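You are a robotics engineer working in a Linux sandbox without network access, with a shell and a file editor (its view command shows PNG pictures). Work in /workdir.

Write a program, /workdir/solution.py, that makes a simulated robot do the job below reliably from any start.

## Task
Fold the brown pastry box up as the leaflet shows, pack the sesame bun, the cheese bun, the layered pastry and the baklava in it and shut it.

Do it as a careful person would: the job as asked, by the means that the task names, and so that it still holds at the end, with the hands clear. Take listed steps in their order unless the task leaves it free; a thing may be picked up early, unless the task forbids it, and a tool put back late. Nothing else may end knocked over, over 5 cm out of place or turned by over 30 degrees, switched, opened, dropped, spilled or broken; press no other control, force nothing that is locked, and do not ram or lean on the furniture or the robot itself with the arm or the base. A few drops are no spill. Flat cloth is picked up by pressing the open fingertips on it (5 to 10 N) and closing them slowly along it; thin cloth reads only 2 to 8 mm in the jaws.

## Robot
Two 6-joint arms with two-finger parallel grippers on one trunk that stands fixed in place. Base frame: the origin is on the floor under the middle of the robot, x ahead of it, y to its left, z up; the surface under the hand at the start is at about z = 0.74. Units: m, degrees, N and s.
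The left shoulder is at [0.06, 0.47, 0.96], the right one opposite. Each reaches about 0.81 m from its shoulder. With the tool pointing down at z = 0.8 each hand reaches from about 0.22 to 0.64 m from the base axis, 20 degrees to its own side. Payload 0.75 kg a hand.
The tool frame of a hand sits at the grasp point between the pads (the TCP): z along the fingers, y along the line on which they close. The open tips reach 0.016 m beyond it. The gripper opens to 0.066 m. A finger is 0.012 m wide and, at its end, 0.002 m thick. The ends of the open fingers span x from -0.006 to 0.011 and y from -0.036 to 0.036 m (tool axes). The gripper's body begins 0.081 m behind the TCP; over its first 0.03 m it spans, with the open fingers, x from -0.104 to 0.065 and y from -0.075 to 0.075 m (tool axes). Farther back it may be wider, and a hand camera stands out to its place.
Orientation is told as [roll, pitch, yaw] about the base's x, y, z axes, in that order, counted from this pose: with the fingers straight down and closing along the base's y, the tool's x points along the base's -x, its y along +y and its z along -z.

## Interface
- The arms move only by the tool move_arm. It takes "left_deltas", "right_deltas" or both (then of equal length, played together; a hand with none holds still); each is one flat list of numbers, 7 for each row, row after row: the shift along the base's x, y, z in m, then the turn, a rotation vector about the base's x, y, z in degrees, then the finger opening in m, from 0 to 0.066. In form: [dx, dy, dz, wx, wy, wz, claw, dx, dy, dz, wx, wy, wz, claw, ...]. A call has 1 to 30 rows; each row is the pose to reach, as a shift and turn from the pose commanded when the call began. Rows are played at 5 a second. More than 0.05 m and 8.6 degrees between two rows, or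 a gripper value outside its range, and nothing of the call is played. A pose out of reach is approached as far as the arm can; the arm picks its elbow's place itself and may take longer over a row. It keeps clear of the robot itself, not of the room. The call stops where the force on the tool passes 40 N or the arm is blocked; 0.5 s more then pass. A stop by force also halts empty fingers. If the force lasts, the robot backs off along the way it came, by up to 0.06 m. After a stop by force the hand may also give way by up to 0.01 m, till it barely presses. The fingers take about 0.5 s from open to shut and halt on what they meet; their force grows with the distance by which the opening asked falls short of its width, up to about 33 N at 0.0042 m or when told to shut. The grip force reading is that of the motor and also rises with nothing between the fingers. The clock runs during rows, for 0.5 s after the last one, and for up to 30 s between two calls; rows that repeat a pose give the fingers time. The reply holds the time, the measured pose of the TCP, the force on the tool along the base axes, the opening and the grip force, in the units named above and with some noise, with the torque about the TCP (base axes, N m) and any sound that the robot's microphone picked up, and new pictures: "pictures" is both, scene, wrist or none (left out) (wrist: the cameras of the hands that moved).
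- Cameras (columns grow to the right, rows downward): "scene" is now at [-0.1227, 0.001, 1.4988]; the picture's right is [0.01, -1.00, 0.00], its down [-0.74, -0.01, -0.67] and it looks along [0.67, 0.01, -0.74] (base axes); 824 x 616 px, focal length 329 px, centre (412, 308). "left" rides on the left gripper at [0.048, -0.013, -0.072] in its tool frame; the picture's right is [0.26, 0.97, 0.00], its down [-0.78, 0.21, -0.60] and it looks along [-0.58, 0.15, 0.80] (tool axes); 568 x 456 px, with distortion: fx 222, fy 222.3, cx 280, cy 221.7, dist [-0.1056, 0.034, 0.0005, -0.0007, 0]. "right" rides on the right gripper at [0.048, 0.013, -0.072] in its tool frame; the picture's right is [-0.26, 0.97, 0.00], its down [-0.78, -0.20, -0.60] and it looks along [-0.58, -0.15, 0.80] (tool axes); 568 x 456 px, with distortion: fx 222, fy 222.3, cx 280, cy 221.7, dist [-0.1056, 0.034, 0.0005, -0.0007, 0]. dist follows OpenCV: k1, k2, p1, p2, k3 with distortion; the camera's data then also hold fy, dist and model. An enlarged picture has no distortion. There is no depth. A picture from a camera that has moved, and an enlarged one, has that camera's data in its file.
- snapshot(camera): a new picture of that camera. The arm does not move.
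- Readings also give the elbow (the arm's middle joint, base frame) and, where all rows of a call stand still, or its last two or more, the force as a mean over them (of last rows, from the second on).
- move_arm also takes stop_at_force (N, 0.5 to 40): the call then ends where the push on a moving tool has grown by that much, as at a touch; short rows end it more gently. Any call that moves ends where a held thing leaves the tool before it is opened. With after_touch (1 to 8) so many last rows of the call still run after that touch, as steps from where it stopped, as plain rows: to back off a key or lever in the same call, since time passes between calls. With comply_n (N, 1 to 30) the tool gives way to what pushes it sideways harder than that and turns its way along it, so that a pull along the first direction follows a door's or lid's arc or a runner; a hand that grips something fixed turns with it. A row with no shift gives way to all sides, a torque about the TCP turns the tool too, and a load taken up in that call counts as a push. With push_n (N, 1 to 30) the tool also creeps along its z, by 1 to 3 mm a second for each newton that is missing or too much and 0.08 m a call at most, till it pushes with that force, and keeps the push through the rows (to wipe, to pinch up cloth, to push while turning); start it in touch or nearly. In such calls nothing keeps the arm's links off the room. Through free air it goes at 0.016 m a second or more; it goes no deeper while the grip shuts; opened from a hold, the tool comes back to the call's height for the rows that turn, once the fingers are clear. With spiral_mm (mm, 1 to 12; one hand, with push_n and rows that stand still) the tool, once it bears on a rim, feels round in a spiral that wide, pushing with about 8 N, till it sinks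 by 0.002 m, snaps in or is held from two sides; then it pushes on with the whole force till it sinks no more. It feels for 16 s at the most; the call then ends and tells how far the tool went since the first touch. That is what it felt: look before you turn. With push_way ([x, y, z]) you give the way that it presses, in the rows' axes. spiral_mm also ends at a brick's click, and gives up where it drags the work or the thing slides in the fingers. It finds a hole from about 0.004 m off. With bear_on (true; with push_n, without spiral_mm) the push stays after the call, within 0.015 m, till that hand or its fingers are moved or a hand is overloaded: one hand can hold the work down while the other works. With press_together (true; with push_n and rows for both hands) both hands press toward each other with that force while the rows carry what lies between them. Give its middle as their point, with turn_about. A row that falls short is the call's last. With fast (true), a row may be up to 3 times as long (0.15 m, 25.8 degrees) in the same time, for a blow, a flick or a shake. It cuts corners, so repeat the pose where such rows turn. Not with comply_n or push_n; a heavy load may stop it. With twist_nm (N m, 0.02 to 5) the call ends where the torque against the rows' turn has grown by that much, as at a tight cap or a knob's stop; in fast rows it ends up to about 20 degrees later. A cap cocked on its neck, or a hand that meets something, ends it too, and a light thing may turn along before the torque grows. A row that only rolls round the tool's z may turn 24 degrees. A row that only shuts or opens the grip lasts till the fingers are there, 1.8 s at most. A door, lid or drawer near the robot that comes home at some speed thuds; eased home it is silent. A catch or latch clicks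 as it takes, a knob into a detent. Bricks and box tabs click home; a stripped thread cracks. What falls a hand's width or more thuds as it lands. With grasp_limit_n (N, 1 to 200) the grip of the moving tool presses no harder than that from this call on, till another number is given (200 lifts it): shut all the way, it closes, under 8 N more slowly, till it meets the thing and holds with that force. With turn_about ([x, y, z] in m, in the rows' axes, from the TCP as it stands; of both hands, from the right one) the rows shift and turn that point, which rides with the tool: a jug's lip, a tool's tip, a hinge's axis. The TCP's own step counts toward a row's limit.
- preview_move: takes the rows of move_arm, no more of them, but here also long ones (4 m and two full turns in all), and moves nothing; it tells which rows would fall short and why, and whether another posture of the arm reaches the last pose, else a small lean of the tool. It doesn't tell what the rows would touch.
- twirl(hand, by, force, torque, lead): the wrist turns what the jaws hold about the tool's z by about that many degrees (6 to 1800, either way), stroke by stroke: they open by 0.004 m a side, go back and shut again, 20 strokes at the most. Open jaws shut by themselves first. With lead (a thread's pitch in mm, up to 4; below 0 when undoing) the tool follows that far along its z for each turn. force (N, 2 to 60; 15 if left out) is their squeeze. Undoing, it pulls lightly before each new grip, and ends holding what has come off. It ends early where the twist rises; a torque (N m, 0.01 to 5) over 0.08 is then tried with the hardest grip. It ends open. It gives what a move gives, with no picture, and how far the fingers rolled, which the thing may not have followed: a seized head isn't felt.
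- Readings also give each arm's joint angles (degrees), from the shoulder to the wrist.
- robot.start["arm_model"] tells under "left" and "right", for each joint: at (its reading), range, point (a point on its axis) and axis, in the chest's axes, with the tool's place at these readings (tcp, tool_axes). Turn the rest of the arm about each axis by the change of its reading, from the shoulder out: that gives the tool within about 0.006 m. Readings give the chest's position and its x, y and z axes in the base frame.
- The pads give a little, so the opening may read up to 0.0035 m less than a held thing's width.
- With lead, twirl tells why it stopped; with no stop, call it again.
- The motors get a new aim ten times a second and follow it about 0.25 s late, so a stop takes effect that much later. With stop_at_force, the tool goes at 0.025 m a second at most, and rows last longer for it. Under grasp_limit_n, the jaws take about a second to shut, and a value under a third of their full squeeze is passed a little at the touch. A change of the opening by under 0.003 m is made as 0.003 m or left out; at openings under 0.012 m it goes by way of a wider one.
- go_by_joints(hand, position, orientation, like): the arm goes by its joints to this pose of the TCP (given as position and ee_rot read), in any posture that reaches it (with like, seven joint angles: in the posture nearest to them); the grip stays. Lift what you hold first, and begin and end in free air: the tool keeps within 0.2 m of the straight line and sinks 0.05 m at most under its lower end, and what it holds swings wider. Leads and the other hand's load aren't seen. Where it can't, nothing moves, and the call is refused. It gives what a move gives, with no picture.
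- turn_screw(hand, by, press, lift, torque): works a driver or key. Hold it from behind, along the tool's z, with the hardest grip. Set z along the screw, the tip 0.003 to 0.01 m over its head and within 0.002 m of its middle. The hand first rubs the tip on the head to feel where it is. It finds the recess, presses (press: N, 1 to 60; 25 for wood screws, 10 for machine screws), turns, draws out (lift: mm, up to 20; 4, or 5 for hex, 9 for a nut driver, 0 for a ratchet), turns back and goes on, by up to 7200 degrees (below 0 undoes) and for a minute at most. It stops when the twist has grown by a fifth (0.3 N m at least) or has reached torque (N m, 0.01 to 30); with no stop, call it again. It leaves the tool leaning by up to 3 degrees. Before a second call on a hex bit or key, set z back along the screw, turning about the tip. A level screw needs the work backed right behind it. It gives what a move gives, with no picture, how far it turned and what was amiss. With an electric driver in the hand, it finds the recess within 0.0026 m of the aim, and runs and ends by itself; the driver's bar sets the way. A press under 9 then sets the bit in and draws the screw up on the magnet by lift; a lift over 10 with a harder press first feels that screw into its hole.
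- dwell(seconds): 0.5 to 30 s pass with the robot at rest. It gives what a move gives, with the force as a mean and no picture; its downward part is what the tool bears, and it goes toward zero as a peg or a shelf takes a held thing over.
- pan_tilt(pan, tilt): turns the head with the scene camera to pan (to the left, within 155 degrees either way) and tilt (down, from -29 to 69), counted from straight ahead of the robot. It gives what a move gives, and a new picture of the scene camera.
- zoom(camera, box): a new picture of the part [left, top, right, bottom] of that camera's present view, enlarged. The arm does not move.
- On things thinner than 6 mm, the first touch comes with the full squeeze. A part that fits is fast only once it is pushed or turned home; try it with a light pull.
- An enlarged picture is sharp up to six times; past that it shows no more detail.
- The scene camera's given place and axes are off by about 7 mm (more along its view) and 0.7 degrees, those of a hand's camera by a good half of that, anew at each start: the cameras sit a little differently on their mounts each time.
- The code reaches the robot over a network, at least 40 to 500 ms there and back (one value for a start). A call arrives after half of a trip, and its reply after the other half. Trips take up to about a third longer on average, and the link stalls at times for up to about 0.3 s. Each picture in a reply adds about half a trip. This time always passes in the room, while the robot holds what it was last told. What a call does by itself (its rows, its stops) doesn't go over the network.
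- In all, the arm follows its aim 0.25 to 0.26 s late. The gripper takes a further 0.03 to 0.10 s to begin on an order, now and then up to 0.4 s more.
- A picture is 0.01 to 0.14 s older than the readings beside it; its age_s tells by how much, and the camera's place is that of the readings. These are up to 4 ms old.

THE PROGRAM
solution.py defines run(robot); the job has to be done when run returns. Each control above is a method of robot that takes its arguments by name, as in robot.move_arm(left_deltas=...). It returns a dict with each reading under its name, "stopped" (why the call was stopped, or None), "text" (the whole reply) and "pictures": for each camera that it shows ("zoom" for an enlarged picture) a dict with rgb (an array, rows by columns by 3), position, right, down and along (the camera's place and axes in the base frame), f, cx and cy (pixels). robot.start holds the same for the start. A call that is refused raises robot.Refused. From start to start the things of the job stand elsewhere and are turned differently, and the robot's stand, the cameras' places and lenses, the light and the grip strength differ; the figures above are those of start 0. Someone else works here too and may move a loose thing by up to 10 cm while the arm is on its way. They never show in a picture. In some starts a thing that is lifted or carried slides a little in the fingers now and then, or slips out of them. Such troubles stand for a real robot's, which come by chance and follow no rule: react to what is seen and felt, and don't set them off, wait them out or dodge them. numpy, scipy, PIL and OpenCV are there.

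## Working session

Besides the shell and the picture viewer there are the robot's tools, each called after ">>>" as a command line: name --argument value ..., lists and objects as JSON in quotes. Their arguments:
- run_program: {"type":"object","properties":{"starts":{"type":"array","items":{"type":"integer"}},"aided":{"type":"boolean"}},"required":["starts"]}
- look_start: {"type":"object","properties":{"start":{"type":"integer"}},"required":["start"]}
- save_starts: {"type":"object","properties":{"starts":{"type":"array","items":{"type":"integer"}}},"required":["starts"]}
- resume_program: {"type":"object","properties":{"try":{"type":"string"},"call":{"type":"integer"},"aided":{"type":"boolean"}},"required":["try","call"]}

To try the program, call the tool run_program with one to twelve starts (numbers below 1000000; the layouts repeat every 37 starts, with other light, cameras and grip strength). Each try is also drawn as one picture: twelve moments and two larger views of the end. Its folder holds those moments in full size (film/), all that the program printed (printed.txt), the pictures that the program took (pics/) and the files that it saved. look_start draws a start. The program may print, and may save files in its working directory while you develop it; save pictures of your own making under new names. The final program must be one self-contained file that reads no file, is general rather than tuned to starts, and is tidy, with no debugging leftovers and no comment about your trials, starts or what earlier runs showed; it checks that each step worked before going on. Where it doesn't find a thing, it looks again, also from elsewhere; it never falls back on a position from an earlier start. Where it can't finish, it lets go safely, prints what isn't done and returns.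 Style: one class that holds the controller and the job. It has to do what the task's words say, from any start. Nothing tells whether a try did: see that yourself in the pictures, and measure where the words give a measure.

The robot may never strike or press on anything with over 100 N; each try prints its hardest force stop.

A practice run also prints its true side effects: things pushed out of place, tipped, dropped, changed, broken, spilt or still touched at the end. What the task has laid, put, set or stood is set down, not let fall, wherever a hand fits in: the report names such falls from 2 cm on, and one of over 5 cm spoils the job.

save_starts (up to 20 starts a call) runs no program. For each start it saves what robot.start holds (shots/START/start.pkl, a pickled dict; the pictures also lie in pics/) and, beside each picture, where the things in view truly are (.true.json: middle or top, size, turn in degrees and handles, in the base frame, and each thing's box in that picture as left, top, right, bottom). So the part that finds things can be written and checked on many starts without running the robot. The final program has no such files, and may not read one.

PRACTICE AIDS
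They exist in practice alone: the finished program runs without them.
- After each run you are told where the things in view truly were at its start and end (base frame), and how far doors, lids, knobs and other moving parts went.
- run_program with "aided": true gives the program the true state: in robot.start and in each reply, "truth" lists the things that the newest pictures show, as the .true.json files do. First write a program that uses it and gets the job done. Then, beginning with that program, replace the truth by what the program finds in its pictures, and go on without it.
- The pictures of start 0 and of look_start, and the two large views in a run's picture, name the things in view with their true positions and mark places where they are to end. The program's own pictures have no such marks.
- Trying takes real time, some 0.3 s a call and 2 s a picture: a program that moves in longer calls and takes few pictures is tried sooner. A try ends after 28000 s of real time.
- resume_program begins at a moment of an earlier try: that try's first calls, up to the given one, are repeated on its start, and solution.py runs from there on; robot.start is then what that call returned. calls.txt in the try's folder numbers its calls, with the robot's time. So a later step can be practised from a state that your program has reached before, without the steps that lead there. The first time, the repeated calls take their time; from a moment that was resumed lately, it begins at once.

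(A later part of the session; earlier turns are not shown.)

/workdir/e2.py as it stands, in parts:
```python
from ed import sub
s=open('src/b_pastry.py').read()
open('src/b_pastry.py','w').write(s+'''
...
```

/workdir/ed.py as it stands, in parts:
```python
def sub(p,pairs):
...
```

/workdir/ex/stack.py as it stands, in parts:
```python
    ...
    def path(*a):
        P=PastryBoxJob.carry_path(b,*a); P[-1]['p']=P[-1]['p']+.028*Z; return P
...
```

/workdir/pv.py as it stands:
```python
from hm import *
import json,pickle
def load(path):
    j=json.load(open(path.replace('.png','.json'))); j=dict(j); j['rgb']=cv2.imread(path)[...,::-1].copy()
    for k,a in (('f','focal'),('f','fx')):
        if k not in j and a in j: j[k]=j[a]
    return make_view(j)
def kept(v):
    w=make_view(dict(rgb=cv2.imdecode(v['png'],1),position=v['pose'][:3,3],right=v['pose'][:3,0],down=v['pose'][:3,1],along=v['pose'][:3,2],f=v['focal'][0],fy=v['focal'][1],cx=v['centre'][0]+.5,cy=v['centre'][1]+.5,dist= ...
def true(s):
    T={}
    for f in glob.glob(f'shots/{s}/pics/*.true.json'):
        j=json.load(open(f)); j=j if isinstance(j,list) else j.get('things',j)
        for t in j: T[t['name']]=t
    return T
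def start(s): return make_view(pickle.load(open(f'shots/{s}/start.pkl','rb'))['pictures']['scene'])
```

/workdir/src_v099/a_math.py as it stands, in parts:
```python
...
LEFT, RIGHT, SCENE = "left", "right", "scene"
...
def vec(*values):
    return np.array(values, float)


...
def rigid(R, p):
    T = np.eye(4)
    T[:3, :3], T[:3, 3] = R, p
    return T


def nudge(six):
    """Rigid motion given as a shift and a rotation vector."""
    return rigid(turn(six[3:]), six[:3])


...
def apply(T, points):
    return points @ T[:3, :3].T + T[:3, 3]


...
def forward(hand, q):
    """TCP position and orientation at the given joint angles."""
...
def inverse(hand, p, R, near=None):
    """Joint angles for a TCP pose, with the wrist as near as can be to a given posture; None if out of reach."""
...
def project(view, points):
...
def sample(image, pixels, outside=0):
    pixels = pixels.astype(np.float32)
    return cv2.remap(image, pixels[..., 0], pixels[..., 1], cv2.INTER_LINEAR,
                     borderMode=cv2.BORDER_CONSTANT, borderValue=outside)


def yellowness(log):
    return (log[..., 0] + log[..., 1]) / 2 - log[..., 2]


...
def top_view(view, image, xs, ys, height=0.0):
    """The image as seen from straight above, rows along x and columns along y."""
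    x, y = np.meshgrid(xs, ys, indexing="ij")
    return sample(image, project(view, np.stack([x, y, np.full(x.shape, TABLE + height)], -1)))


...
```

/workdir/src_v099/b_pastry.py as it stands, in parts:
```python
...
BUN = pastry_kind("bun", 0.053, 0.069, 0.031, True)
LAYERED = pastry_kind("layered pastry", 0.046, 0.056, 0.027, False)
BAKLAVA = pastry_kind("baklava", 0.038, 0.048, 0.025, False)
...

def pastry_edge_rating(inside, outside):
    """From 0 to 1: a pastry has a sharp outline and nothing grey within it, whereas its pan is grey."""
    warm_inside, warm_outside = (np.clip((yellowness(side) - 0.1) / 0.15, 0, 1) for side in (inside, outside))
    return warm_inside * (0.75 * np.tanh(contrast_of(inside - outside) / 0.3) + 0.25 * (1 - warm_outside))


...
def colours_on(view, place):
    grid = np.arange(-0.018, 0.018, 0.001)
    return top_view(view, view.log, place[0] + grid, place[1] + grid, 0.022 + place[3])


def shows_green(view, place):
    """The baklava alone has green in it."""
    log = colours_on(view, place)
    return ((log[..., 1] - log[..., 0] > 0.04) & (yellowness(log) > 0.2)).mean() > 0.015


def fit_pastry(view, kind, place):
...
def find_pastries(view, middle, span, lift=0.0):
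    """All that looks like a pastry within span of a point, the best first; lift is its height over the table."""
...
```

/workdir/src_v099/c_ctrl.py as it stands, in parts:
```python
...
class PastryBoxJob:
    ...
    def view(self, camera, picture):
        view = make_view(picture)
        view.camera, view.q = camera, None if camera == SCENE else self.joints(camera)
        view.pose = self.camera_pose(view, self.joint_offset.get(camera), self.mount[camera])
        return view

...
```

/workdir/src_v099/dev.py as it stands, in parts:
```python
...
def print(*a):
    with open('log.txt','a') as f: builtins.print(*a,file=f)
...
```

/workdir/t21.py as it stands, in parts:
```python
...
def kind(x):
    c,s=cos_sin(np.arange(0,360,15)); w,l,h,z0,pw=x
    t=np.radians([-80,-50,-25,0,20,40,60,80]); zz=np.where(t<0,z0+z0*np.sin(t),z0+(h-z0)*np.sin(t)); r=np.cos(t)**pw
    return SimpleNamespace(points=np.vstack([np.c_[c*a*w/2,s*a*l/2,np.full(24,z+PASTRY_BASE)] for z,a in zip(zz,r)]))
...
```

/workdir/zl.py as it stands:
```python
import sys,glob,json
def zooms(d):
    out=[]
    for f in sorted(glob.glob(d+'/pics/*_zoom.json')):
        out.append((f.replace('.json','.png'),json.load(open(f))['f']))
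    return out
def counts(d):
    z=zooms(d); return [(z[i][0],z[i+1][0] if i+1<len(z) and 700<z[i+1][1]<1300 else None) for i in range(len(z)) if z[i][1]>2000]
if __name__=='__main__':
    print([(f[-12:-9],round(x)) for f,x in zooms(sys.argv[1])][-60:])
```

View /workdir/m.png

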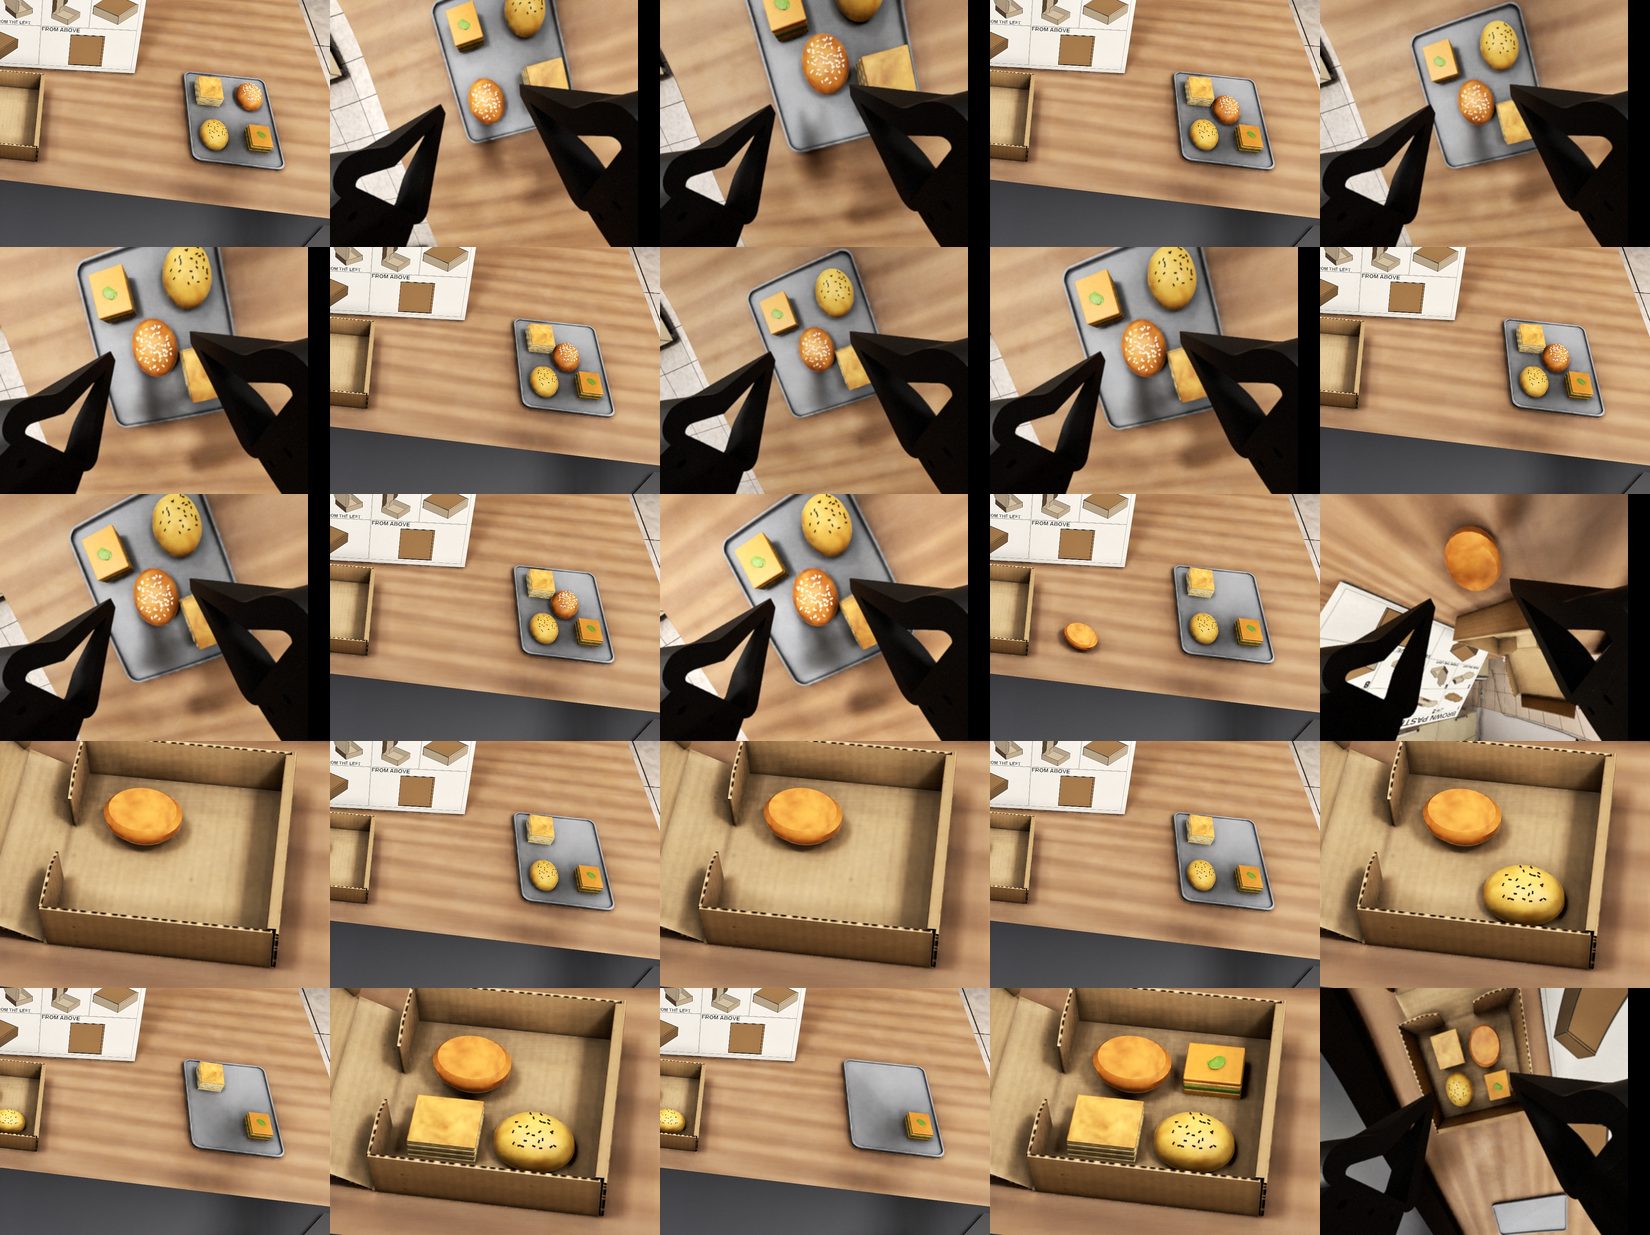

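```bash
cd /workdir
cat > t64.py <<'E'
# dataset of pastry views
from pv import *
from zl import *
import zlib,base64,os,re
D=[]
for d in sorted(glob.glob('runs/08[29]_*')+glob.glob('runs/09[0-8]_*')+glob.glob('runs/100_*')):
    if not os.path.exists(d+'/state_s7.txt') or not os.path.exists(d+'/state_s0.txt'): continue
    st=pickle.loads(zlib.decompress(base64.b64decode(open(d+'/state_s7.txt').read().split()[1])))
    C=counts(d)
    if not C or C[0][1] is None: continue
    T=st['T']
    if 'baklava' not in T: continue
    b=T['brown pastry box']; off=st['box'][:2,3]-b['centre'][:2]
    D.append(dict(d=d,C=C,mount=st['mount'],box=st['box'],off=off,T={k:T[k] for k in('sesame bun','cheese bun','layered pastry','baklava','pastry pan')},jo=st['joint_offset']))
pickle.dump(D,open('t64.pkl','wb'))
def lv(f,e):
    v=load(f); v.pose=v.told@nudge(e['mount'][SCENE]); return v
g=np.arange(-.012,.012,.002)
for e in D:
    v=lv(e['C'][0][1],e); w=lv(e['C'][0][0],e)
    def y(v,xy,h): 
        t=top_view(v,v.log,xy[0]+g,xy[1]+g,h); return np.median(yellowness(t))
    pan=y(v,e['T']['pastry pan']['centre'][:2]+e['off'],.003); card=y(w,(.35,.1),.003)
    lay=e['T']['layered pastry']; F=fit_pastry(v,LAYERED,vec(*(lay['centre'][:2]+e['off']),lay['yaw'],0))
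    print(e['d'][5:],len(e['C']),'pan %.2f card %.2f diff %.2f  laytop %.2f match %.2f'%(pan,card,card-pan,y(v,F.xy,.03),F.match))
E
python3 t64.py
```

```text
082_start41 6 pan -0.01 card 0.28 diff 0.29  laytop 0.58 match 0.91
082_start46 6 pan -0.04 card 0.21 diff 0.24  laytop 0.56 match 0.88
082_start53 6 pan 0.05 card 0.36 diff 0.31  laytop 0.94 match 0.91
082_start54 6 pan -0.01 card 0.38 diff 0.39  laytop 0.83 match 0.91
082_start55 6 pan -0.00 card 0.08 diff 0.08  laytop 0.38 match 0.76
082_start56 7 pan 0.04 card 0.35 diff 0.31  laytop 0.78 match 0.90
089_start37 6 pan 0.05 card 0.39 diff 0.34  laytop 0.70 match 0.65
089_start39 6 pan -0.01 card 0.40 diff 0.41  laytop 0.77 match 0.93
089_start40 6 pan 0.01 card 0.29 diff 0.27  laytop 0.70 match 0.80
089_start43 6 pan 0.08 card 0.38 diff 0.30  laytop 0.72 match 0.88
089_start45 6 pan 0.02 card 0.29 diff 0.27  laytop 0.70 match 0.93
089_start47 6 pan -0.01 card 0.27 diff 0.28  laytop 0.55 match 0.93
089_start48 6 pan 0.03 card 0.31 diff 0.28  laytop 0.66 match 0.88
089_start49 6 pan 0.05 card 0.34 diff 0.29  laytop 0.70 match 0.77
089_start51 6 pan 0.04 card 0.34 diff 0.29  laytop 0.68 match 0.88
089_start52 6 pan 0.01 card 0.28 diff 0.27  laytop 0.71 match 0.77
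089_start75 7 pan -0.06 card 0.19 diff 0.25  laytop 0.54 match 0.88
090_start44 6 pan -0.01 card 0.23 diff 0.24  laytop 0.58 match 0.89
090_start74 6 pan 0.07 card 0.38 diff 0.31  laytop 0.82 match 0.83
090_start81 6 pan 0.02 card 0.31 diff 0.28  laytop 0.60 match 0.88
090_start93 6 pan 0.01 card 0.26 diff 0.25  laytop 0.64 match 0.92
092_start113 6 pan 0.01 card 0.36 diff 0.36  laytop 0.74 match 0.92
092_start116 6 pan 0.04 card 0.35 diff 0.31  laytop 0.73 match 0.88
092_start117 6 pan -0.06 card 0.21 diff 0.28  laytop 0.58 match 0.87
092_start122 6 pan 0.04 card 0.34 diff 0.30  laytop 0.66 match 0.83
092_start127 6 pan 0.02 card 0.30 diff 0.28  laytop 0.87 match 0.91
092_start129 6 pan 0.01 card 0.28 diff 0.27  laytop 0.55 match 0.89
093_start117 6 pan -0.06 card 0.21 diff 0.28  laytop 0.58 match 0.88
093_start122 6 pan 0.04 card 0.34 diff 0.30  laytop 0.66 match 0.84
093_start150 6 pan -0.01 card 0.25 diff 0.26  laytop 0.57 match 0.90
093_start154 6 pan -0.00 card 0.25 diff 0.25  laytop 0.58 match 0.92
093_start159 6 pan -0.12 card 0.11 diff 0.24  laytop 0.43 match 0.60
094_start122 6 pan 0.04 card 0.34 diff 0.30  laytop 0.65 match 0.83
094_start153 6 pan -0.03 card 0.12 diff 0.15  laytop 0.41 match 0.81
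094_start191 6 pan 0.05 card 0.33 diff 0.28  laytop 0.67 match 0.92
094_start196 6 pan -0.00 card 0.30 diff 0.30  laytop 0.69 match 0.91
094_start198 6 pan -0.07 card 0.19 diff 0.26  laytop 0.56 match 0.71
094_start202 6 pan 0.03 card 0.30 diff 0.27  laytop 0.74 match 0.88
094_start203 6 pan 0.03 card 0.31 diff 0.28  laytop 0.66 match 0.89
098_start222 6 pan 0.06 card 0.37 diff 0.31  laytop 0.78 match 0.80
098_start223 6 pan -0.05 card 0.25 diff 0.30  laytop 0.58 match 0.94
098_start224 6 pan 0.04 card 0.29 diff 0.26  laytop 0.64 match 0.90
098_start225 9 pan 0.08 card 0.36 diff 0.28  laytop 0.78 match 0.77
098_start226 6 pan -0.04 card 0.28 diff 0.32  laytop 0.62 match 0.95
098_start229 6 pan 0.04 card 0.30 diff 0.26  laytop 0.66 match 0.89
098_start230 6 pan 0.10 card 0.37 diff 0.27  laytop 0.81 match 0.85
098_start231 6 pan -0.00 card 0.27 diff 0.27  laytop 0.64 match 0.92
098_start232 6 pan 0.11 card 0.38 diff 0.27  laytop 0.70 match 0.80
098_start234 6 pan 0.06 card 0.33 diff 0.26  laytop 0.68 match 0.77
100_start24 7 pan -0.04 card 0.26 diff 0.30  laytop 0.77 match 0.92
100_start27 5 pan -0.15 card 0.10 diff 0.25  laytop 0.52 match 0.58
100_start28 6 pan 0.01 card 0.33 diff 0.32  laytop 0.82 match 0.93
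```

```bash
cd /workdir && cat > t65.py <<'E'
from pv import *
from zl import *
import zlib,base64,os
D=pickle.load(open('t64.pkl','rb'))
def lv(f,e):
    v=load(f); v.pose=v.told@nudge(e['mount'][SCENE]); return v
g=np.arange(-.012,.012,.002); R=[]
for e in D:
    v=lv(e['C'][0][1],e)
    pan=np.median(yellowness(top_view(v,v.log,e['T']['pastry pan']['centre'][0]+e['off'][0]+g,e['T']['pastry pan']['centre'][1]+e['off'][1]+g,.003)))
    st=pickle.loads(zlib.decompress(base64.b64decode(open(e['d']+'/state_s1.txt').read().split()[1])))
    h=lv(sorted(glob.glob(e['d']+'/pics/*_scene.png'))[1],e)
    pts=apply(st['box'],np.array([(x,y,.003) for x in np.arange(-.075,.08,.01) for y in np.arange(-.18,.3,.01)]))
    px=project(h,pts)[None]; ok=sample(h.hidden,px,1)[0]<.01
    yy=yellowness(sample(h.log,px)[0]); card=np.median(yy[ok]) if ok.sum()>10 else np.nan
    pl=np.median(yellowness(top_view(h,h.log,np.arange(.0,.15,.01),np.arange(-.25,.25,.01),.093)))
    y=yellowness(v.log)[v.rgb[...,1]>90]
    R.append((pan,card,pl,np.percentile(y,2),np.percentile(y,5)))
R=np.array(R); np.set_printoptions(precision=2)
for k,n in((1,'card'),(2,'platform'),(3,'p2'),(4,'p5')): d=R[:,k]-R[:,0]; print(n,np.nanmean(d).round(3),np.nanstd(d).round(3),np.nanmin(d).round(2),np.nanmax(d).round(2),np.isnan(d).sum())
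print(R[:,0].std())
E
python3 t65.py
```

```text
card 0.27 0.048 0.05 0.4 0
platform -0.018 0.024 -0.07 0.02 0
p2 -0.017 0.02 -0.08 0.01 0
p5 -0.009 0.021 -0.08 0.02 0
0.04961302
```

```bash
cd /workdir && cat > t66.py <<'E'
from pv import *
D=pickle.load(open('t64.pkl','rb'))
def lv(f,e):
    v=load(f); v.pose=v.told@nudge(e['mount'][SCENE]); return v
def neutral(v,lo=2,hi=10,thr=70):
    c=v.log[v.rgb[...,1]>thr]; y=yellowness(c); a,b=np.percentile(y,(lo,hi)); m=np.median(c[(y>=a)&(y<=b)],0); return m-m.mean()
g=np.arange(-.012,.012,.002); R=[]
for e in D:
    v=lv(e['C'][0][1],e)
    t=np.median(top_view(v,v.log,e['T']['pastry pan']['centre'][0]+e['off'][0]+g,e['T']['pastry pan']['centre'][1]+e['off'][1]+g,.003).reshape(-1,3),0)
    h=lv(sorted(glob.glob(e['d']+'/pics/*_scene.png'))[1],e)
    row=[t,neutral(v),neutral(h),neutral(h,10,30),neutral(h,20,40,40)]
    R.append([(yellowness(x),x[1]-x[0]) for x in row])
R=np.array(R); print('pan',R[:,0].mean(0).round(3).tolist(),R[:,0].std(0).round(3).tolist())
for k in range(1,R.shape[1]): d=R[:,k]-R[:,0]; print(k,d.mean(0).round(3).tolist(),d.std(0).round(3).tolist(),d.min(0).round(2).tolist(),d.max(0).round(2).tolist())
# hand pictures: first look down on a pastry; the pan is the bright grey near the middle
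H=[]
for e in D:
    n=int(e['C'][0][1][-12:-9]); fs=[f for f in sorted(glob.glob(e['d']+'/pics/*_right.png')) if int(f[-13:-10])>n][:2]
    out=[]
    for f in fs:
        v=load(f); c=v.log[20:260,150:400][v.rgb[20:260,150:400,1]>90]; y=yellowness(c); m=np.median(c[y<np.percentile(y,25)],0)
        n_=neutral(v); out+=[yellowness(m),yellowness(n_),m[1]-m[0],n_[1]-n_[0]]
    H.append(out)
H=np.array(H); print('hand pan',H[:,0].mean().round(3),H[:,0].std().round(3),H[:,0].min().round(2),H[:,0].max().round(2),'diff',(H[:,1]-H[:,0]).mean().round(3),(H[:,1]-H[:,0]).std().round(3),(H[:,1]-H[:,0]).min().round(2),(H[:,1]-H[:,0]).max().round(2),'g-r',H[:,2].std().round(3),(H[:,3]-H[:,2]).std().round(3))
E
python3 t66.py
```

```text
pan [0.010999999940395355, -0.014000000432133675] [0.04899999871850014, 0.03099999949336052]
1 [-0.02199999988079071, -0.0] [0.024000000208616257, 0.014999999664723873] [-0.07999999821186066, -0.029999999329447746] [0.019999999552965164, 0.05000000074505806]
2 [-0.026000000536441803, 0.003000000026077032] [0.023000000044703484, 0.014000000432133675] [-0.07999999821186066, -0.019999999552965164] [0.009999999776482582, 0.03999999910593033]
3 [-0.010999999940395355, -0.0020000000949949026] [0.024000000208616257, 0.014000000432133675] [-0.07000000029802322, -0.029999999329447746] [0.03999999910593033, 0.029999999329447746]
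4 [-0.0020000000949949026, -0.006000000052154064] [0.023000000044703484, 0.013000000268220901] [-0.05000000074505806, -0.03999999910593033] [0.05000000074505806, 0.029999999329447746]
hand pan 0.012 0.056 -0.12 0.17 diff -0.005 0.017 -0.1 0.01 g-r 0.033 0.01
```

```bash
cd /workdir && python3 - <<'E'
from ed import sub
sub('src/b_pastry.py',[('''def pastry_edge_rating(inside, outside):''','''def colour_cast(view):
    """The tint of a camera, as it shows on the greyest parts of a wide picture."""
    colours = view.log[view.rgb[..., 1] > 70]
    order = np.argsort(yellowness(colours))
    grey = np.median(colours[order[len(order) // 50:len(order) // 10]], 0)
    return np.clip(grey - grey.mean(), -0.12, 0.12)


def pastry_edge_rating(inside, outside):''')])
E
cat > t67.py <<'E'
from pv import *
import sys
D=pickle.load(open('t64.pkl','rb'))[int(sys.argv[1])::2]
def lv(f,e):
    v=load(f); v.pose=v.told@nudge(e['mount'][SCENE]); return v
N=(('sesame bun',BUN),('cheese bun',BUN),('layered pastry',LAYERED),('baklava',BAKLAVA))
for e in D:
    h=lv(sorted(glob.glob(e['d']+'/pics/*_scene.png'))[1],e); c=colour_cast(h); o=e['d'][5:].ljust(13)+'%.2f'%yellowness(c)
    for wb in (0,1):
        v=lv(e['C'][0][1],e); v.log=v.log-wb*c
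        F=[fit_pastry(v,k,vec(*(e['T'][n]['centre'][:2]+e['off']),e['T'][n]['yaw'],0)) for n,k in N]
        o+=' | '+' '.join('%.2f'%f.match for f in F)+' g%d'%sum(shows_green(v,vec(*f.xy,0,0))*10**(i==3) for i,f in enumerate(F))
        z=[a for a,b in e['C']]; z=[a for a in z if json.load(open(a.replace('png','json')))['f']>2400]
        v=lv(z[-1],e); v.log=v.log-wb*c
        F=find_pastries(v,(.35,.1),.075); o+=' in '+' '.join('%s%.2f'%(f.kind.name[:2],f.match) for f in F)
    print(o,flush=True)
E
(python3 t67.py 0 > o0.txt & python3 t67.py 1 > o1.txt; wait); cat o0.txt o1.txt
```

```text
082_start41  -0.04 | 0.94 0.95 0.91 0.95 g10 in bu0.71 bu0.70 la0.69 ba0.67 | 0.94 0.94 0.91 0.95 g10 in bu0.71 bu0.71 la0.69 ba0.67
082_start53  0.01 | 0.95 0.92 0.91 0.87 g10 in bu0.72 la0.71 ba0.66 bu0.62 | 0.95 0.93 0.92 0.88 g10 in bu0.71 la0.71 ba0.66 bu0.62
082_start55  -0.05 | 0.95 0.94 0.76 0.92 g10 in ba0.71 bu0.69 bu0.67 la0.65 | 0.96 0.94 0.84 0.93 g10 in ba0.71 bu0.69 bu0.68 la0.64
089_start37  -0.01 | 0.87 0.84 0.65 0.87 g10 in bu0.68 ba0.64 bu0.62 la0.57 | 0.87 0.84 0.65 0.86 g10 in bu0.67 ba0.64 bu0.62 la0.57
089_start40  -0.02 | 0.97 0.96 0.80 0.98 g10 in la0.70 bu0.68 ba0.67 bu0.60 | 0.96 0.95 0.80 0.98 g10 in la0.70 bu0.67 ba0.67 bu0.60
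089_start45  -0.01 | 0.95 0.95 0.93 0.96 g10 in bu0.72 bu0.70 la0.67 ba0.63 | 0.94 0.95 0.93 0.96 g10 in bu0.72 bu0.70 la0.67 ba0.63
089_start48  0.01 | 0.97 0.95 0.88 0.95 g10 in ba0.74 bu0.73 bu0.72 la0.71 | 0.97 0.96 0.88 0.95 g10 in ba0.74 bu0.72 bu0.72 la0.71
089_start51  0.05 | 0.92 0.92 0.88 0.96 g10 in bu0.70 la0.69 ba0.67 bu0.66 | 0.94 0.95 0.91 0.97 g11 in bu0.70 la0.70 ba0.67 ba0.59
089_start75  -0.12 | 0.95 0.97 0.88 0.95 g10 in bu0.72 bu0.70 la0.67 ba0.62 | 0.95 0.93 0.93 0.96 g10 in bu0.72 bu0.71 la0.71 ba0.62
090_start74  0.07 | 0.89 0.88 0.83 0.90 g10 in ba0.74 bu0.71 bu0.70 la0.68 | 0.93 0.93 0.88 0.94 g10 in ba0.74 bu0.72 bu0.70 la0.69
090_start93  -0.02 | 0.95 0.95 0.92 0.97 g10 in bu0.71 la0.67 ba0.67 bu0.64 | 0.94 0.94 0.91 0.96 g10 in bu0.71 ba0.67 bu0.66 la0.64
092_start116 0.01 | 0.91 0.89 0.88 0.95 g10 in bu0.72 bu0.70 la0.70 ba0.68 | 0.92 0.90 0.89 0.95 g10 in bu0.71 bu0.70 la0.70 ba0.68
092_start122 0.03 | 0.94 0.93 0.83 0.93 g10 in bu0.73 bu0.71 la0.70 ba0.67 | 0.94 0.95 0.85 0.94 g11 in bu0.71 la0.70 ba0.64 ba0.58
092_start129 -0.01 | 0.93 0.94 0.89 0.94 g10 in ba0.73 bu0.72 bu0.70 la0.66 | 0.93 0.93 0.89 0.93 g10 in ba0.73 bu0.72 bu0.70 la0.66
093_start122 0.03 | 0.94 0.93 0.84 0.93 g10 in ba0.73 bu0.71 la0.70 bu0.70 | 0.94 0.95 0.85 0.94 g11 in ba0.73 la0.70 bu0.69 ba0.57
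093_start154 -0.05 | 0.94 0.96 0.92 0.97 g10 in bu0.72 bu0.70 ba0.69 la0.68 | 0.94 0.93 0.92 0.97 g10 in bu0.72 bu0.71 ba0.69 la0.68
094_start122 0.03 | 0.94 0.93 0.83 0.93 g10 in la0.70 bu0.70 bu0.69 ba0.67 | 0.95 0.95 0.85 0.94 g11 in la0.70 bu0.70 ba0.67 ba0.59
094_start191 0.04 | 0.93 0.92 0.92 0.97 g10 in ba0.74 bu0.72 bu0.72 la0.70 | 0.94 0.95 0.93 0.98 g10 in ba0.74 bu0.72 bu0.71 la0.70
094_start198 -0.13 | 0.88 0.96 0.71 0.86 g10 in bu0.71 la0.70 bu0.70 ba0.65 | 0.94 0.91 0.78 0.92 g10 in bu0.71 bu0.71 la0.69 ba0.65
094_start203 0.01 | 0.95 0.94 0.89 0.94 g10 in bu0.70 bu0.69 la0.69 ba0.62 | 0.95 0.95 0.90 0.94 g10 in bu0.70 bu0.70 la0.69 ba0.62
098_start223 -0.08 | 0.94 0.97 0.94 0.96 g10 in bu0.72 bu0.68 ba0.67 la0.67 | 0.94 0.94 0.93 0.96 g10 in bu0.71 bu0.70 ba0.67 la0.67
098_start225 0.06 | 0.91 0.90 0.77 0.94 g10 in bu0.71 bu0.70 la0.67 ba0.66 | 0.94 0.94 0.80 0.97 g10 in bu0.70 la0.67 bu0.67 ba0.66
098_start229 0.03 | 0.92 0.93 0.89 0.95 g10 in bu0.71 ba0.67 la0.67 bu0.65 | 0.93 0.95 0.90 0.96 g11 in bu0.70 bu0.70 la0.67 ba0.67
098_start231 -0.02 | 0.93 0.96 0.92 0.96 g10 in bu0.71 bu0.71 ba0.67 la0.64 | 0.94 0.95 0.91 0.95 g10 in bu0.71 bu0.70 ba0.67 la0.64
098_start234 0.05 | 0.84 0.86 0.77 0.93 g10 in bu0.72 bu0.71 la0.70 ba0.67 | 0.86 0.90 0.78 0.96 g10 in bu0.72 la0.70 bu0.70 ba0.67
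100_start27  -0.19 | 0.85 0.90 0.58 0.80 g10 in bu0.78 ba0.76 bu0.71 | 0.95 0.93 0.92 0.93 g10 in bu0.72 ba0.71 bu0.71
082_start46  -0.07 | 0.93 0.98 0.88 0.96 g10 in ba0.73 bu0.72 bu0.71 la0.70 | 0.95 0.95 0.90 0.95 g10 in ba0.73 bu0.72 bu0.71 la0.70
082_start54  -0.03 | 0.93 0.95 0.91 0.94 g10 in la0.71 bu0.70 ba0.69 bu0.69 | 0.93 0.93 0.90 0.93 g10 in la0.71 bu0.70 ba0.69 bu0.68
082_start56  0.03 | 0.93 0.93 0.90 0.94 g10 in bu0.69 ba0.69 la0.64 bu0.58 | 0.94 0.94 0.92 0.95 g10 in bu0.69 ba0.69 la0.64 la0.57
089_start39  -0.00 | 0.96 0.96 0.93 0.98 g10 in la0.72 bu0.72 ba0.63 bu0.62 | 0.96 0.96 0.93 0.98 g10 in la0.72 bu0.72 ba0.63 bu0.62
089_start43  0.08 | 0.89 0.89 0.88 0.94 g10 in ba0.74 bu0.71 bu0.70 la0.69 | 0.93 0.95 0.93 0.97 g10 in ba0.74 bu0.72 bu0.70 la0.66
089_start47  -0.01 | 0.94 0.97 0.93 0.94 g10 in la0.70 bu0.69 ba0.67 bu0.66 bu0.56 | 0.94 0.96 0.93 0.93 g10 in la0.70 bu0.69 ba0.67 bu0.66 bu0.55
089_start49  0.05 | 0.89 0.88 0.77 0.96 g10 in ba0.74 bu0.72 bu0.71 la0.71 | 0.91 0.91 0.77 0.97 g10 in ba0.74 bu0.72 bu0.71 la0.71
089_start52  -0.00 | 0.91 0.90 0.77 0.94 g10 in ba0.73 bu0.72 bu0.69 la0.66 | 0.91 0.90 0.77 0.94 g10 in ba0.73 bu0.72 bu0.69 la0.66
090_start44  -0.03 | 0.93 0.96 0.89 0.96 g10 in bu0.72 bu0.70 la0.70 ba0.67 | 0.93 0.95 0.90 0.96 g10 in bu0.72 bu0.70 la0.69 ba0.67
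090_start81  0.00 | 0.92 0.93 0.88 0.95 g10 in bu0.71 bu0.70 la0.69 ba0.67 | 0.92 0.93 0.88 0.95 g10 in bu0.71 bu0.70 la0.69 ba0.67
092_start113 -0.01 | 0.95 0.95 0.92 0.97 g10 in bu0.70 ba0.67 bu0.66 la0.66 | 0.95 0.94 0.91 0.97 g10 in bu0.68 ba0.67 bu0.66 la0.66
092_start117 -0.14 | 0.94 0.98 0.87 0.96 g10 in la0.70 bu0.68 bu0.67 ba0.67 | 0.95 0.93 0.93 0.97 g10 in bu0.70 la0.70 bu0.69 ba0.67
092_start127 -0.00 | 0.94 0.94 0.91 0.92 g10 in la0.71 bu0.70 ba0.67 bu0.63 | 0.94 0.94 0.90 0.92 g10 in la0.71 bu0.70 ba0.67 bu0.63
093_start117 -0.13 | 0.94 0.98 0.88 0.97 g10 in ba0.74 bu0.72 bu0.68 la0.68 | 0.95 0.93 0.93 0.97 g10 in ba0.74 bu0.72 bu0.71 la0.66
093_start150 -0.02 | 0.96 0.96 0.90 0.96 g10 in bu0.71 la0.70 bu0.70 ba0.64 | 0.95 0.95 0.89 0.96 g10 in bu0.71 la0.70 bu0.70 ba0.64
093_start159 -0.19 | 0.88 0.93 0.60 0.89 g10 in ba0.77 bu0.74 bu0.73 la0.73 | 0.97 0.96 0.89 0.95 g10 in ba0.73 bu0.71 la0.70 bu0.67
094_start153 -0.08 | 0.94 0.93 0.81 0.92 g10 in bu0.71 bu0.69 ba0.66 la0.64 | 0.94 0.92 0.89 0.95 g10 in bu0.70 bu0.70 ba0.66 la0.63
094_start196 -0.01 | 0.97 0.97 0.91 0.95 g10 in ba0.74 bu0.73 bu0.69 la0.69 | 0.97 0.97 0.90 0.95 g10 in ba0.74 bu0.73 bu0.70 la0.69
094_start202 0.01 | 0.94 0.93 0.88 0.92 g10 in ba0.73 bu0.72 bu0.71 la0.70 | 0.94 0.94 0.89 0.92 g10 in ba0.73 bu0.72 bu0.71 la0.70
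098_start222 0.06 | 0.88 0.86 0.80 0.90 g10 in ba0.74 la0.71 bu0.70 bu0.69 | 0.92 0.91 0.84 0.93 g10 in ba0.74 bu0.72 la0.71 bu0.69
098_start224 0.03 | 0.95 0.94 0.90 0.96 g10 in bu0.71 bu0.69 la0.68 ba0.67 | 0.96 0.96 0.91 0.97 g10 in bu0.71 bu0.69 la0.68 ba0.67
098_start226 -0.07 | 0.97 0.97 0.95 0.97 g10 in bu0.69 la0.69 bu0.64 ba0.64 | 0.96 0.94 0.94 0.96 g10 in bu0.70 la0.69 bu0.66 ba0.64
098_start230 0.08 | 0.88 0.87 0.85 0.89 g10 in bu0.71 bu0.70 la0.70 ba0.65 | 0.93 0.94 0.92 0.96 g10 in bu0.71 la0.70 ba0.65 ba0.56
098_start232 0.12 | 0.84 0.84 0.80 0.83 g10 in bu0.71 la0.70 bu0.68 ba0.68 | 0.93 0.95 0.91 0.93 g10 in bu0.71 la0.70 ba0.68 bu0.67
100_start24  -0.08 | 0.95 0.97 0.92 0.93 g10 in bu0.73 la0.71 bu0.70 ba0.67 | 0.96 0.95 0.91 0.94 g10 in bu0.73 bu0.71 la0.71 ba0.67
100_start28  -0.04 | 0.95 0.95 0.93 0.97 g10 in bu0.72 la0.70 bu0.70 ba0.66 | 0.94 0.93 0.48 0.97 g10 in bu0.71 la0.70 bu0.70 ba0.66
```

```bash
cd /workdir && cat > t68.py <<'E'
from pv import *
import sys
D=pickle.load(open('t64.pkl','rb'))
def lv(f,e):
    v=load(f); v.pose=v.told@nudge(e['mount'][SCENE]); return v
N=(('sesame bun',BUN),('cheese bun',BUN),('layered pastry',LAYERED),('baklava',BAKLAVA))
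R=[];Q=[]
def stat(v,xy):
    log=colours_on(v,vec(*xy,0,0)); h=log[...,1]-log[...,0]; h=np.where(yellowness(log)>.2,h,-1)
    return np.percentile(h,98.5),np.percentile(h,98.5)-np.median(h),np.mean(log@vec(1,-1,0))
for e in D:
    h=lv(sorted(glob.glob(e['d']+'/pics/*_scene.png'))[1],e); c=colour_cast(h)
    v=lv(e['C'][0][1],e); v.log=v.log-c
    P=[max((fit_pastry(v,k,vec(*(e['T'][n]['centre'][:2]+e['off']+s),e['T'][n]['yaw'],0)) for s in((0,0),(-.005,0),(.005,0))),key=lambda f:f.match).xy for n,k in N]
    z=[a for a,b in e['C'] if json.load(open(a.replace('png','json')))['f']>2400]
    w=lv(z[-1],e); F=find_pastries(w,(.35,.1),.075); F=sorted(F[:4],key=lambda f:(-f.kind.width,-f.redness)); w.log=w.log-c
    row=[]
    for wb in (1,0):
        row.append([stat(v,p) for p in P]+([stat(w,f.xy) for f in F] if len(F)==4 else [(np.nan,)*3]*4)); v.log=v.log+c; w.log=w.log+c
    R.append(row)
R=np.array(R); pickle.dump(R,open('t68.pkl','wb')); np.set_printoptions(precision=2)
for wb in (0,1):
  for s,n in enumerate(('p98.5','rel','red')):
    print('wb' if wb==0 else 'raw',n,'min',np.nanmin(R[:,wb,:,s],0),'max',np.nanmax(R[:,wb,:,s],0))
E
python3 t68.py
```

```text
wb p98.5 min [-0.14 -0.13 -0.22  0.06 -0.11 -0.11 -0.16  0.09] max [0.01 0.05 0.03 0.26 0.01 0.04 0.03 0.25]
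wb rel min [0.01 0.   0.   0.06 0.03 0.   0.   0.08] max [0.24 0.09 0.14 0.59 0.26 0.09 0.1  0.51]
wb red min [ 0.03 -0.03 -0.01  0.    0.04  0.   -0.    0.03] max [0.27 0.17 0.3  0.29 0.28 0.17 0.26 0.24]
raw p98.5 min [-0.14 -0.14 -0.23  0.06 -0.14 -0.09 -0.17  0.07] max [0.01 0.03 0.01 0.25 0.   0.03 0.01 0.25]
raw rel min [0.01 0.   0.   0.06 0.05 0.01 0.   0.08] max [0.24 0.09 0.14 0.59 0.26 0.09 0.1  0.51]
raw red min [ 0.04 -0.01  0.    0.    0.04  0.01  0.    0.03] max [0.32 0.19 0.31 0.3  0.3  0.18 0.25 0.25]
```

```bash
cd /workdir && cat > t69.py <<'E'
from pv import *
import sys
D=pickle.load(open('t64.pkl','rb'))
def lv(f,e):
    v=load(f); v.pose=v.told@nudge(e['mount'][SCENE]); return v
u,_,w_=np.linalg.svd(np.array([[-0.26,0.97,0.0],[-0.78,-0.20,-0.60],[-0.58,-0.15,0.80]]).T); M=rigid(u@w_,(0.048,0.013,-0.072))
def lh(f,e):
    v=load(f); T=v.told@np.linalg.inv(M); q=inverse(RIGHT,T[:3,3],T[:3,:3])
    true,told=(rigid(*forward(RIGHT,q+o)[::-1]) for o in (e['jo'][RIGHT],0)); v.pose=true@np.linalg.inv(told)@v.told@nudge(e['mount'][RIGHT]); v.tcp=T[:3,3]; return v
N=(('sesame bun',BUN),('cheese bun',BUN),('layered pastry',LAYERED),('baklava',BAKLAVA))
if __name__=='__main__':
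  S=[]
  for e in D:
    h=lv(sorted(glob.glob(e['d']+'/pics/*_scene.png'))[1],e); c=colour_cast(h)
    v=lv(e['C'][0][1],e); v.log=v.log-c
    P=[max((fit_pastry(v,k,vec(*(e['T'][n]['centre'][:2]+e['off']+s),e['T'][n]['yaw'],0)) for s in((0,0),(-.005,0),(.005,0))),key=lambda f:f.match) for n,k in N]
    S+=[(e['d'],'pan',i,colours_on(v,vec(*p.xy,0,0)),c,p.match) for i,p in enumerate(P)]
    z=[a for a,b in e['C'] if json.load(open(a.replace('png','json')))['f']>2400]
    w=lv(z[-1],e); F=find_pastries(w,(.35,.1),.075); F=sorted(F[:4],key=lambda f:(-f.kind.width,-f.redness)); w.log=w.log-c
    if len(F)==4: S+=[(e['d'],'box',i,colours_on(w,vec(*p.xy,0,0)),c,p.match) for i,p in enumerate(F)]
    n=int(e['C'][0][1][-12:-9])
    for f in [f for f in sorted(glob.glob(e['d']+'/pics/*_right.png')) if int(f[-13:-10])>n]:
        v=lh(f,e); i=np.argmin([np.linalg.norm(p.xy-v.tcp[:2]) for p in P])
        if np.linalg.norm(P[i].xy-v.tcp[:2])<.025 and v.tcp[2]<.86:
            m0=fit_pastry(v,P[i].kind,vec(*P[i].xy,P[i].yaw,0)).match
            ch=colour_cast(v); v.log=v.log-ch; p=fit_pastry(v,P[i].kind,vec(*P[i].xy,P[i].yaw,0))
            if p.match>.75: S.append((e['d'],'hand',i,colours_on(v,vec(*p.xy,0,0)),ch,p.match,m0))
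  pickle.dump(S,open('t69.pkl','wb'))
E
python3 t69.py; cat > t70.py <<'E'
from pv import *
S=pickle.load(open('t69.pkl','rb'))
H=np.array([s[5:] for s in S if s[1]=='hand']); print(len(H),'hand match wb/raw mean',H.mean(0).round(3).tolist(),'min',H.min(0).round(3).tolist())
def st(log,k):
    y=yellowness(log); h=log[...,1]-log[...,0]
    if k==0: return np.percentile(np.where(y>.2,h,-1),98.5)
    if k==1: return np.percentile(np.where(y>.2,h/np.maximum(y,.2),-1),98.5)
    if k==2:
        log=cv2.blur(log,(5,5)); y=yellowness(log); h=log[...,1]-log[...,0]; return np.where(y>.15,h/np.maximum(y,.15),-1).max()
    if k==3: return np.percentile(np.where(y>.15,h-.1*y,-1),98.5)
    if k==4: return np.percentile(np.where(y>.15,h/np.maximum(y,.15),-1),98)
for k in range(5):
  for raw in (0,1):
    o=''
    for tag in('pan','box','hand'):
        a=np.array([(s[2]==3,st(s[3]+raw*s[4],k)) for s in S if s[1]==tag]); o+='  %s other %s bak %s'%(tag,np.sort(a[a[:,0]==0,1])[-2:].round(2).tolist(),np.sort(a[a[:,0]==1,1])[:2].round(2).tolist())
    print(k,'raw' if raw else 'wb ',o)
E
python3 t70.py
```

```text
402 hand match wb/raw mean [0.942, 0.933] min [0.813, 0.115]
0 wb    pan other [0.03999999910593033, 0.05000000074505806] bak [0.05999999865889549, 0.05999999865889549]  box other [0.03999999910593033, 0.03999999910593033] bak [0.09000000357627869, 0.10000000149011612]  hand other [0.03999999910593033, 0.03999999910593033] bak [0.12999999523162842, 0.12999999523162842]
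0 raw   pan other [0.019999999552965164, 0.029999999329447746] bak [0.05999999865889549, 0.07000000029802322]  box other [0.019999999552965164, 0.029999999329447746] bak [0.07000000029802322, 0.07999999821186066]  hand other [0.0, 0.019999999552965164] bak [0.10000000149011612, 0.11999999731779099]
1 wb    pan other [0.20000000298023224, 0.23999999463558197] bak [0.07999999821186066, 0.09000000357627869]  box other [0.1599999964237213, 0.1899999976158142] bak [0.11999999731779099, 0.12999999523162842]  hand other [0.1599999964237213, 0.18000000715255737] bak [0.14000000059604645, 0.14000000059604645]
1 raw   pan other [0.07999999821186066, 0.14000000059604645] bak [0.07999999821186066, 0.09000000357627869]  box other [0.07999999821186066, 0.10000000149011612] bak [0.07999999821186066, 0.11999999731779099]  hand other [0.009999999776482582, 0.05999999865889549] bak [0.18000000715255737, 0.18000000715255737]
2 wb    pan other [0.25999999046325684, 0.2800000011920929] bak [0.07999999821186066, 0.07999999821186066]  box other [0.15000000596046448, 0.17000000178813934] bak [0.10000000149011612, 0.11999999731779099]  hand other [0.1599999964237213, 0.18000000715255737] bak [0.15000000596046448, 0.15000000596046448]
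2 raw   pan other [0.10999999940395355, 0.20000000298023224] bak [0.07000000029802322, 0.09000000357627869]  box other [0.07999999821186066, 0.10999999940395355] bak [0.07999999821186066, 0.09000000357627869]  hand other [0.029999999329447746, 0.07000000029802322] bak [0.18000000715255737, 0.18000000715255737]
3 wb    pan other [0.029999999329447746, 0.029999999329447746] bak [-0.009999999776482582, -0.009999999776482582]  box other [0.019999999552965164, 0.019999999552965164] bak [0.019999999552965164, 0.029999999329447746]  hand other [0.019999999552965164, 0.019999999552965164] bak [0.03999999910593033, 0.03999999910593033]
3 raw   pan other [0.0, 0.009999999776482582] bak [-0.009999999776482582, -0.009999999776482582]  box other [0.0, 0.0] bak [-0.019999999552965164, 0.009999999776482582]  hand other [-0.019999999552965164, -0.009999999776482582] bak [0.05000000074505806, 0.05000000074505806]
4 wb    pan other [0.25, 0.25999999046325684] bak [0.07000000029802322, 0.07999999821186066]  box other [0.1599999964237213, 0.1899999976158142] bak [0.10000000149011612, 0.11999999731779099]  hand other [0.1599999964237213, 0.1899999976158142] bak [0.14000000059604645, 0.14000000059604645]
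4 raw   pan other [0.10000000149011612, 0.17000000178813934] bak [0.07000000029802322, 0.07999999821186066]  box other [0.10000000149011612, 0.10000000149011612] bak [0.07999999821186066, 0.10000000149011612]  hand other [0.009999999776482582, 0.05999999865889549] bak [0.17000000178813934, 0.17000000178813934]
```

```bash
cd /workdir && cat > t70.py <<'E'
from pv import *
S=pickle.load(open('t69.pkl','rb'))
def st(log,thr,pc):
    y=yellowness(log); h=log[...,1]-log[...,0]
    return np.percentile(np.where(y>thr,h,-1),pc)
for thr,pc in((.2,98.5),(.3,98.5),(.35,98.5),(.4,98.5),(.3,99),(.35,99.2)):
  for raw in (0,1):
    o=''
    for tag in('pan','box','hand'):
        a=np.array([(s[2]==3,st(s[3]+raw*s[4],thr,pc)) for s in S if s[1]==tag],float); o+='  %s other %s bak %s'%(tag,np.sort(a[a[:,0]==0,1])[-2:].round(3).tolist(),np.sort(a[a[:,0]==1,1])[:2].round(3).tolist())
    print(thr,pc,'raw' if raw else 'wb ',o)
# redness order of the two buns
for tag in ('pan',):
    r={}
    for s in S:
        if s[1]==tag and s[2]<2: r.setdefault(s[0],[]).append(np.mean(s[3]@vec(1,-1,0)))
    print(sorted(round(float(a-b),2) for a,b in r.values())[:5])
E
python3 t70.py
```

```text
0.2 98.5 wb    pan other [0.044, 0.05] bak [0.056, 0.063]  box other [0.044, 0.044] bak [0.087, 0.104]  hand other [0.041, 0.043] bak [0.129, 0.135]
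0.2 98.5 raw   pan other [0.018, 0.031] bak [0.056, 0.072]  box other [0.018, 0.029] bak [0.069, 0.08]  hand other [0.002, 0.019] bak [0.098, 0.117]
0.3 98.5 wb    pan other [0.041, 0.043] bak [0.056, 0.063]  box other [0.041, 0.043] bak [0.087, 0.104]  hand other [0.041, 0.043] bak [0.129, 0.135]
0.3 98.5 raw   pan other [0.016, 0.023] bak [0.056, 0.072]  box other [0.017, 0.024] bak [0.069, 0.08]  hand other [0.002, 0.014] bak [0.098, 0.117]
0.35 98.5 wb    pan other [0.041, 0.043] bak [0.056, 0.063]  box other [0.038, 0.042] bak [0.087, 0.104]  hand other [0.04, 0.043] bak [0.129, 0.135]
0.35 98.5 raw   pan other [0.01, 0.015] bak [0.056, 0.072]  box other [0.012, 0.016] bak [0.069, 0.08]  hand other [0.002, 0.003] bak [0.098, 0.117]
0.4 98.5 wb    pan other [0.04, 0.043] bak [0.056, 0.063]  box other [0.032, 0.041] bak [0.087, 0.104]  hand other [0.04, 0.041] bak [0.129, 0.135]
0.4 98.5 raw   pan other [0.004, 0.005] bak [0.056, 0.072]  box other [0.003, 0.005] bak [0.069, 0.08]  hand other [0.001, 0.001] bak [0.098, 0.117]
0.3 99 wb    pan other [0.042, 0.043] bak [0.065, 0.067]  box other [0.042, 0.044] bak [0.107, 0.12]  hand other [0.041, 0.044] bak [0.137, 0.143]
0.3 99 raw   pan other [0.017, 0.025] bak [0.06, 0.075]  box other [0.017, 0.027] bak [0.076, 0.1]  hand other [0.004, 0.016] bak [0.101, 0.12]
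0.35 99.2 wb    pan other [0.042, 0.043] bak [0.068, 0.071]  box other [0.041, 0.043] bak [0.11, 0.132]  hand other [0.041, 0.044] bak [0.138, 0.147]
0.35 99.2 raw   pan other [0.011, 0.019] bak [0.064, 0.078]  box other [0.013, 0.022] bak [0.079, 0.103]  hand other [0.003, 0.005] bak [0.102, 0.12]
[0.04, 0.04, 0.08, 0.08, 0.09]
```

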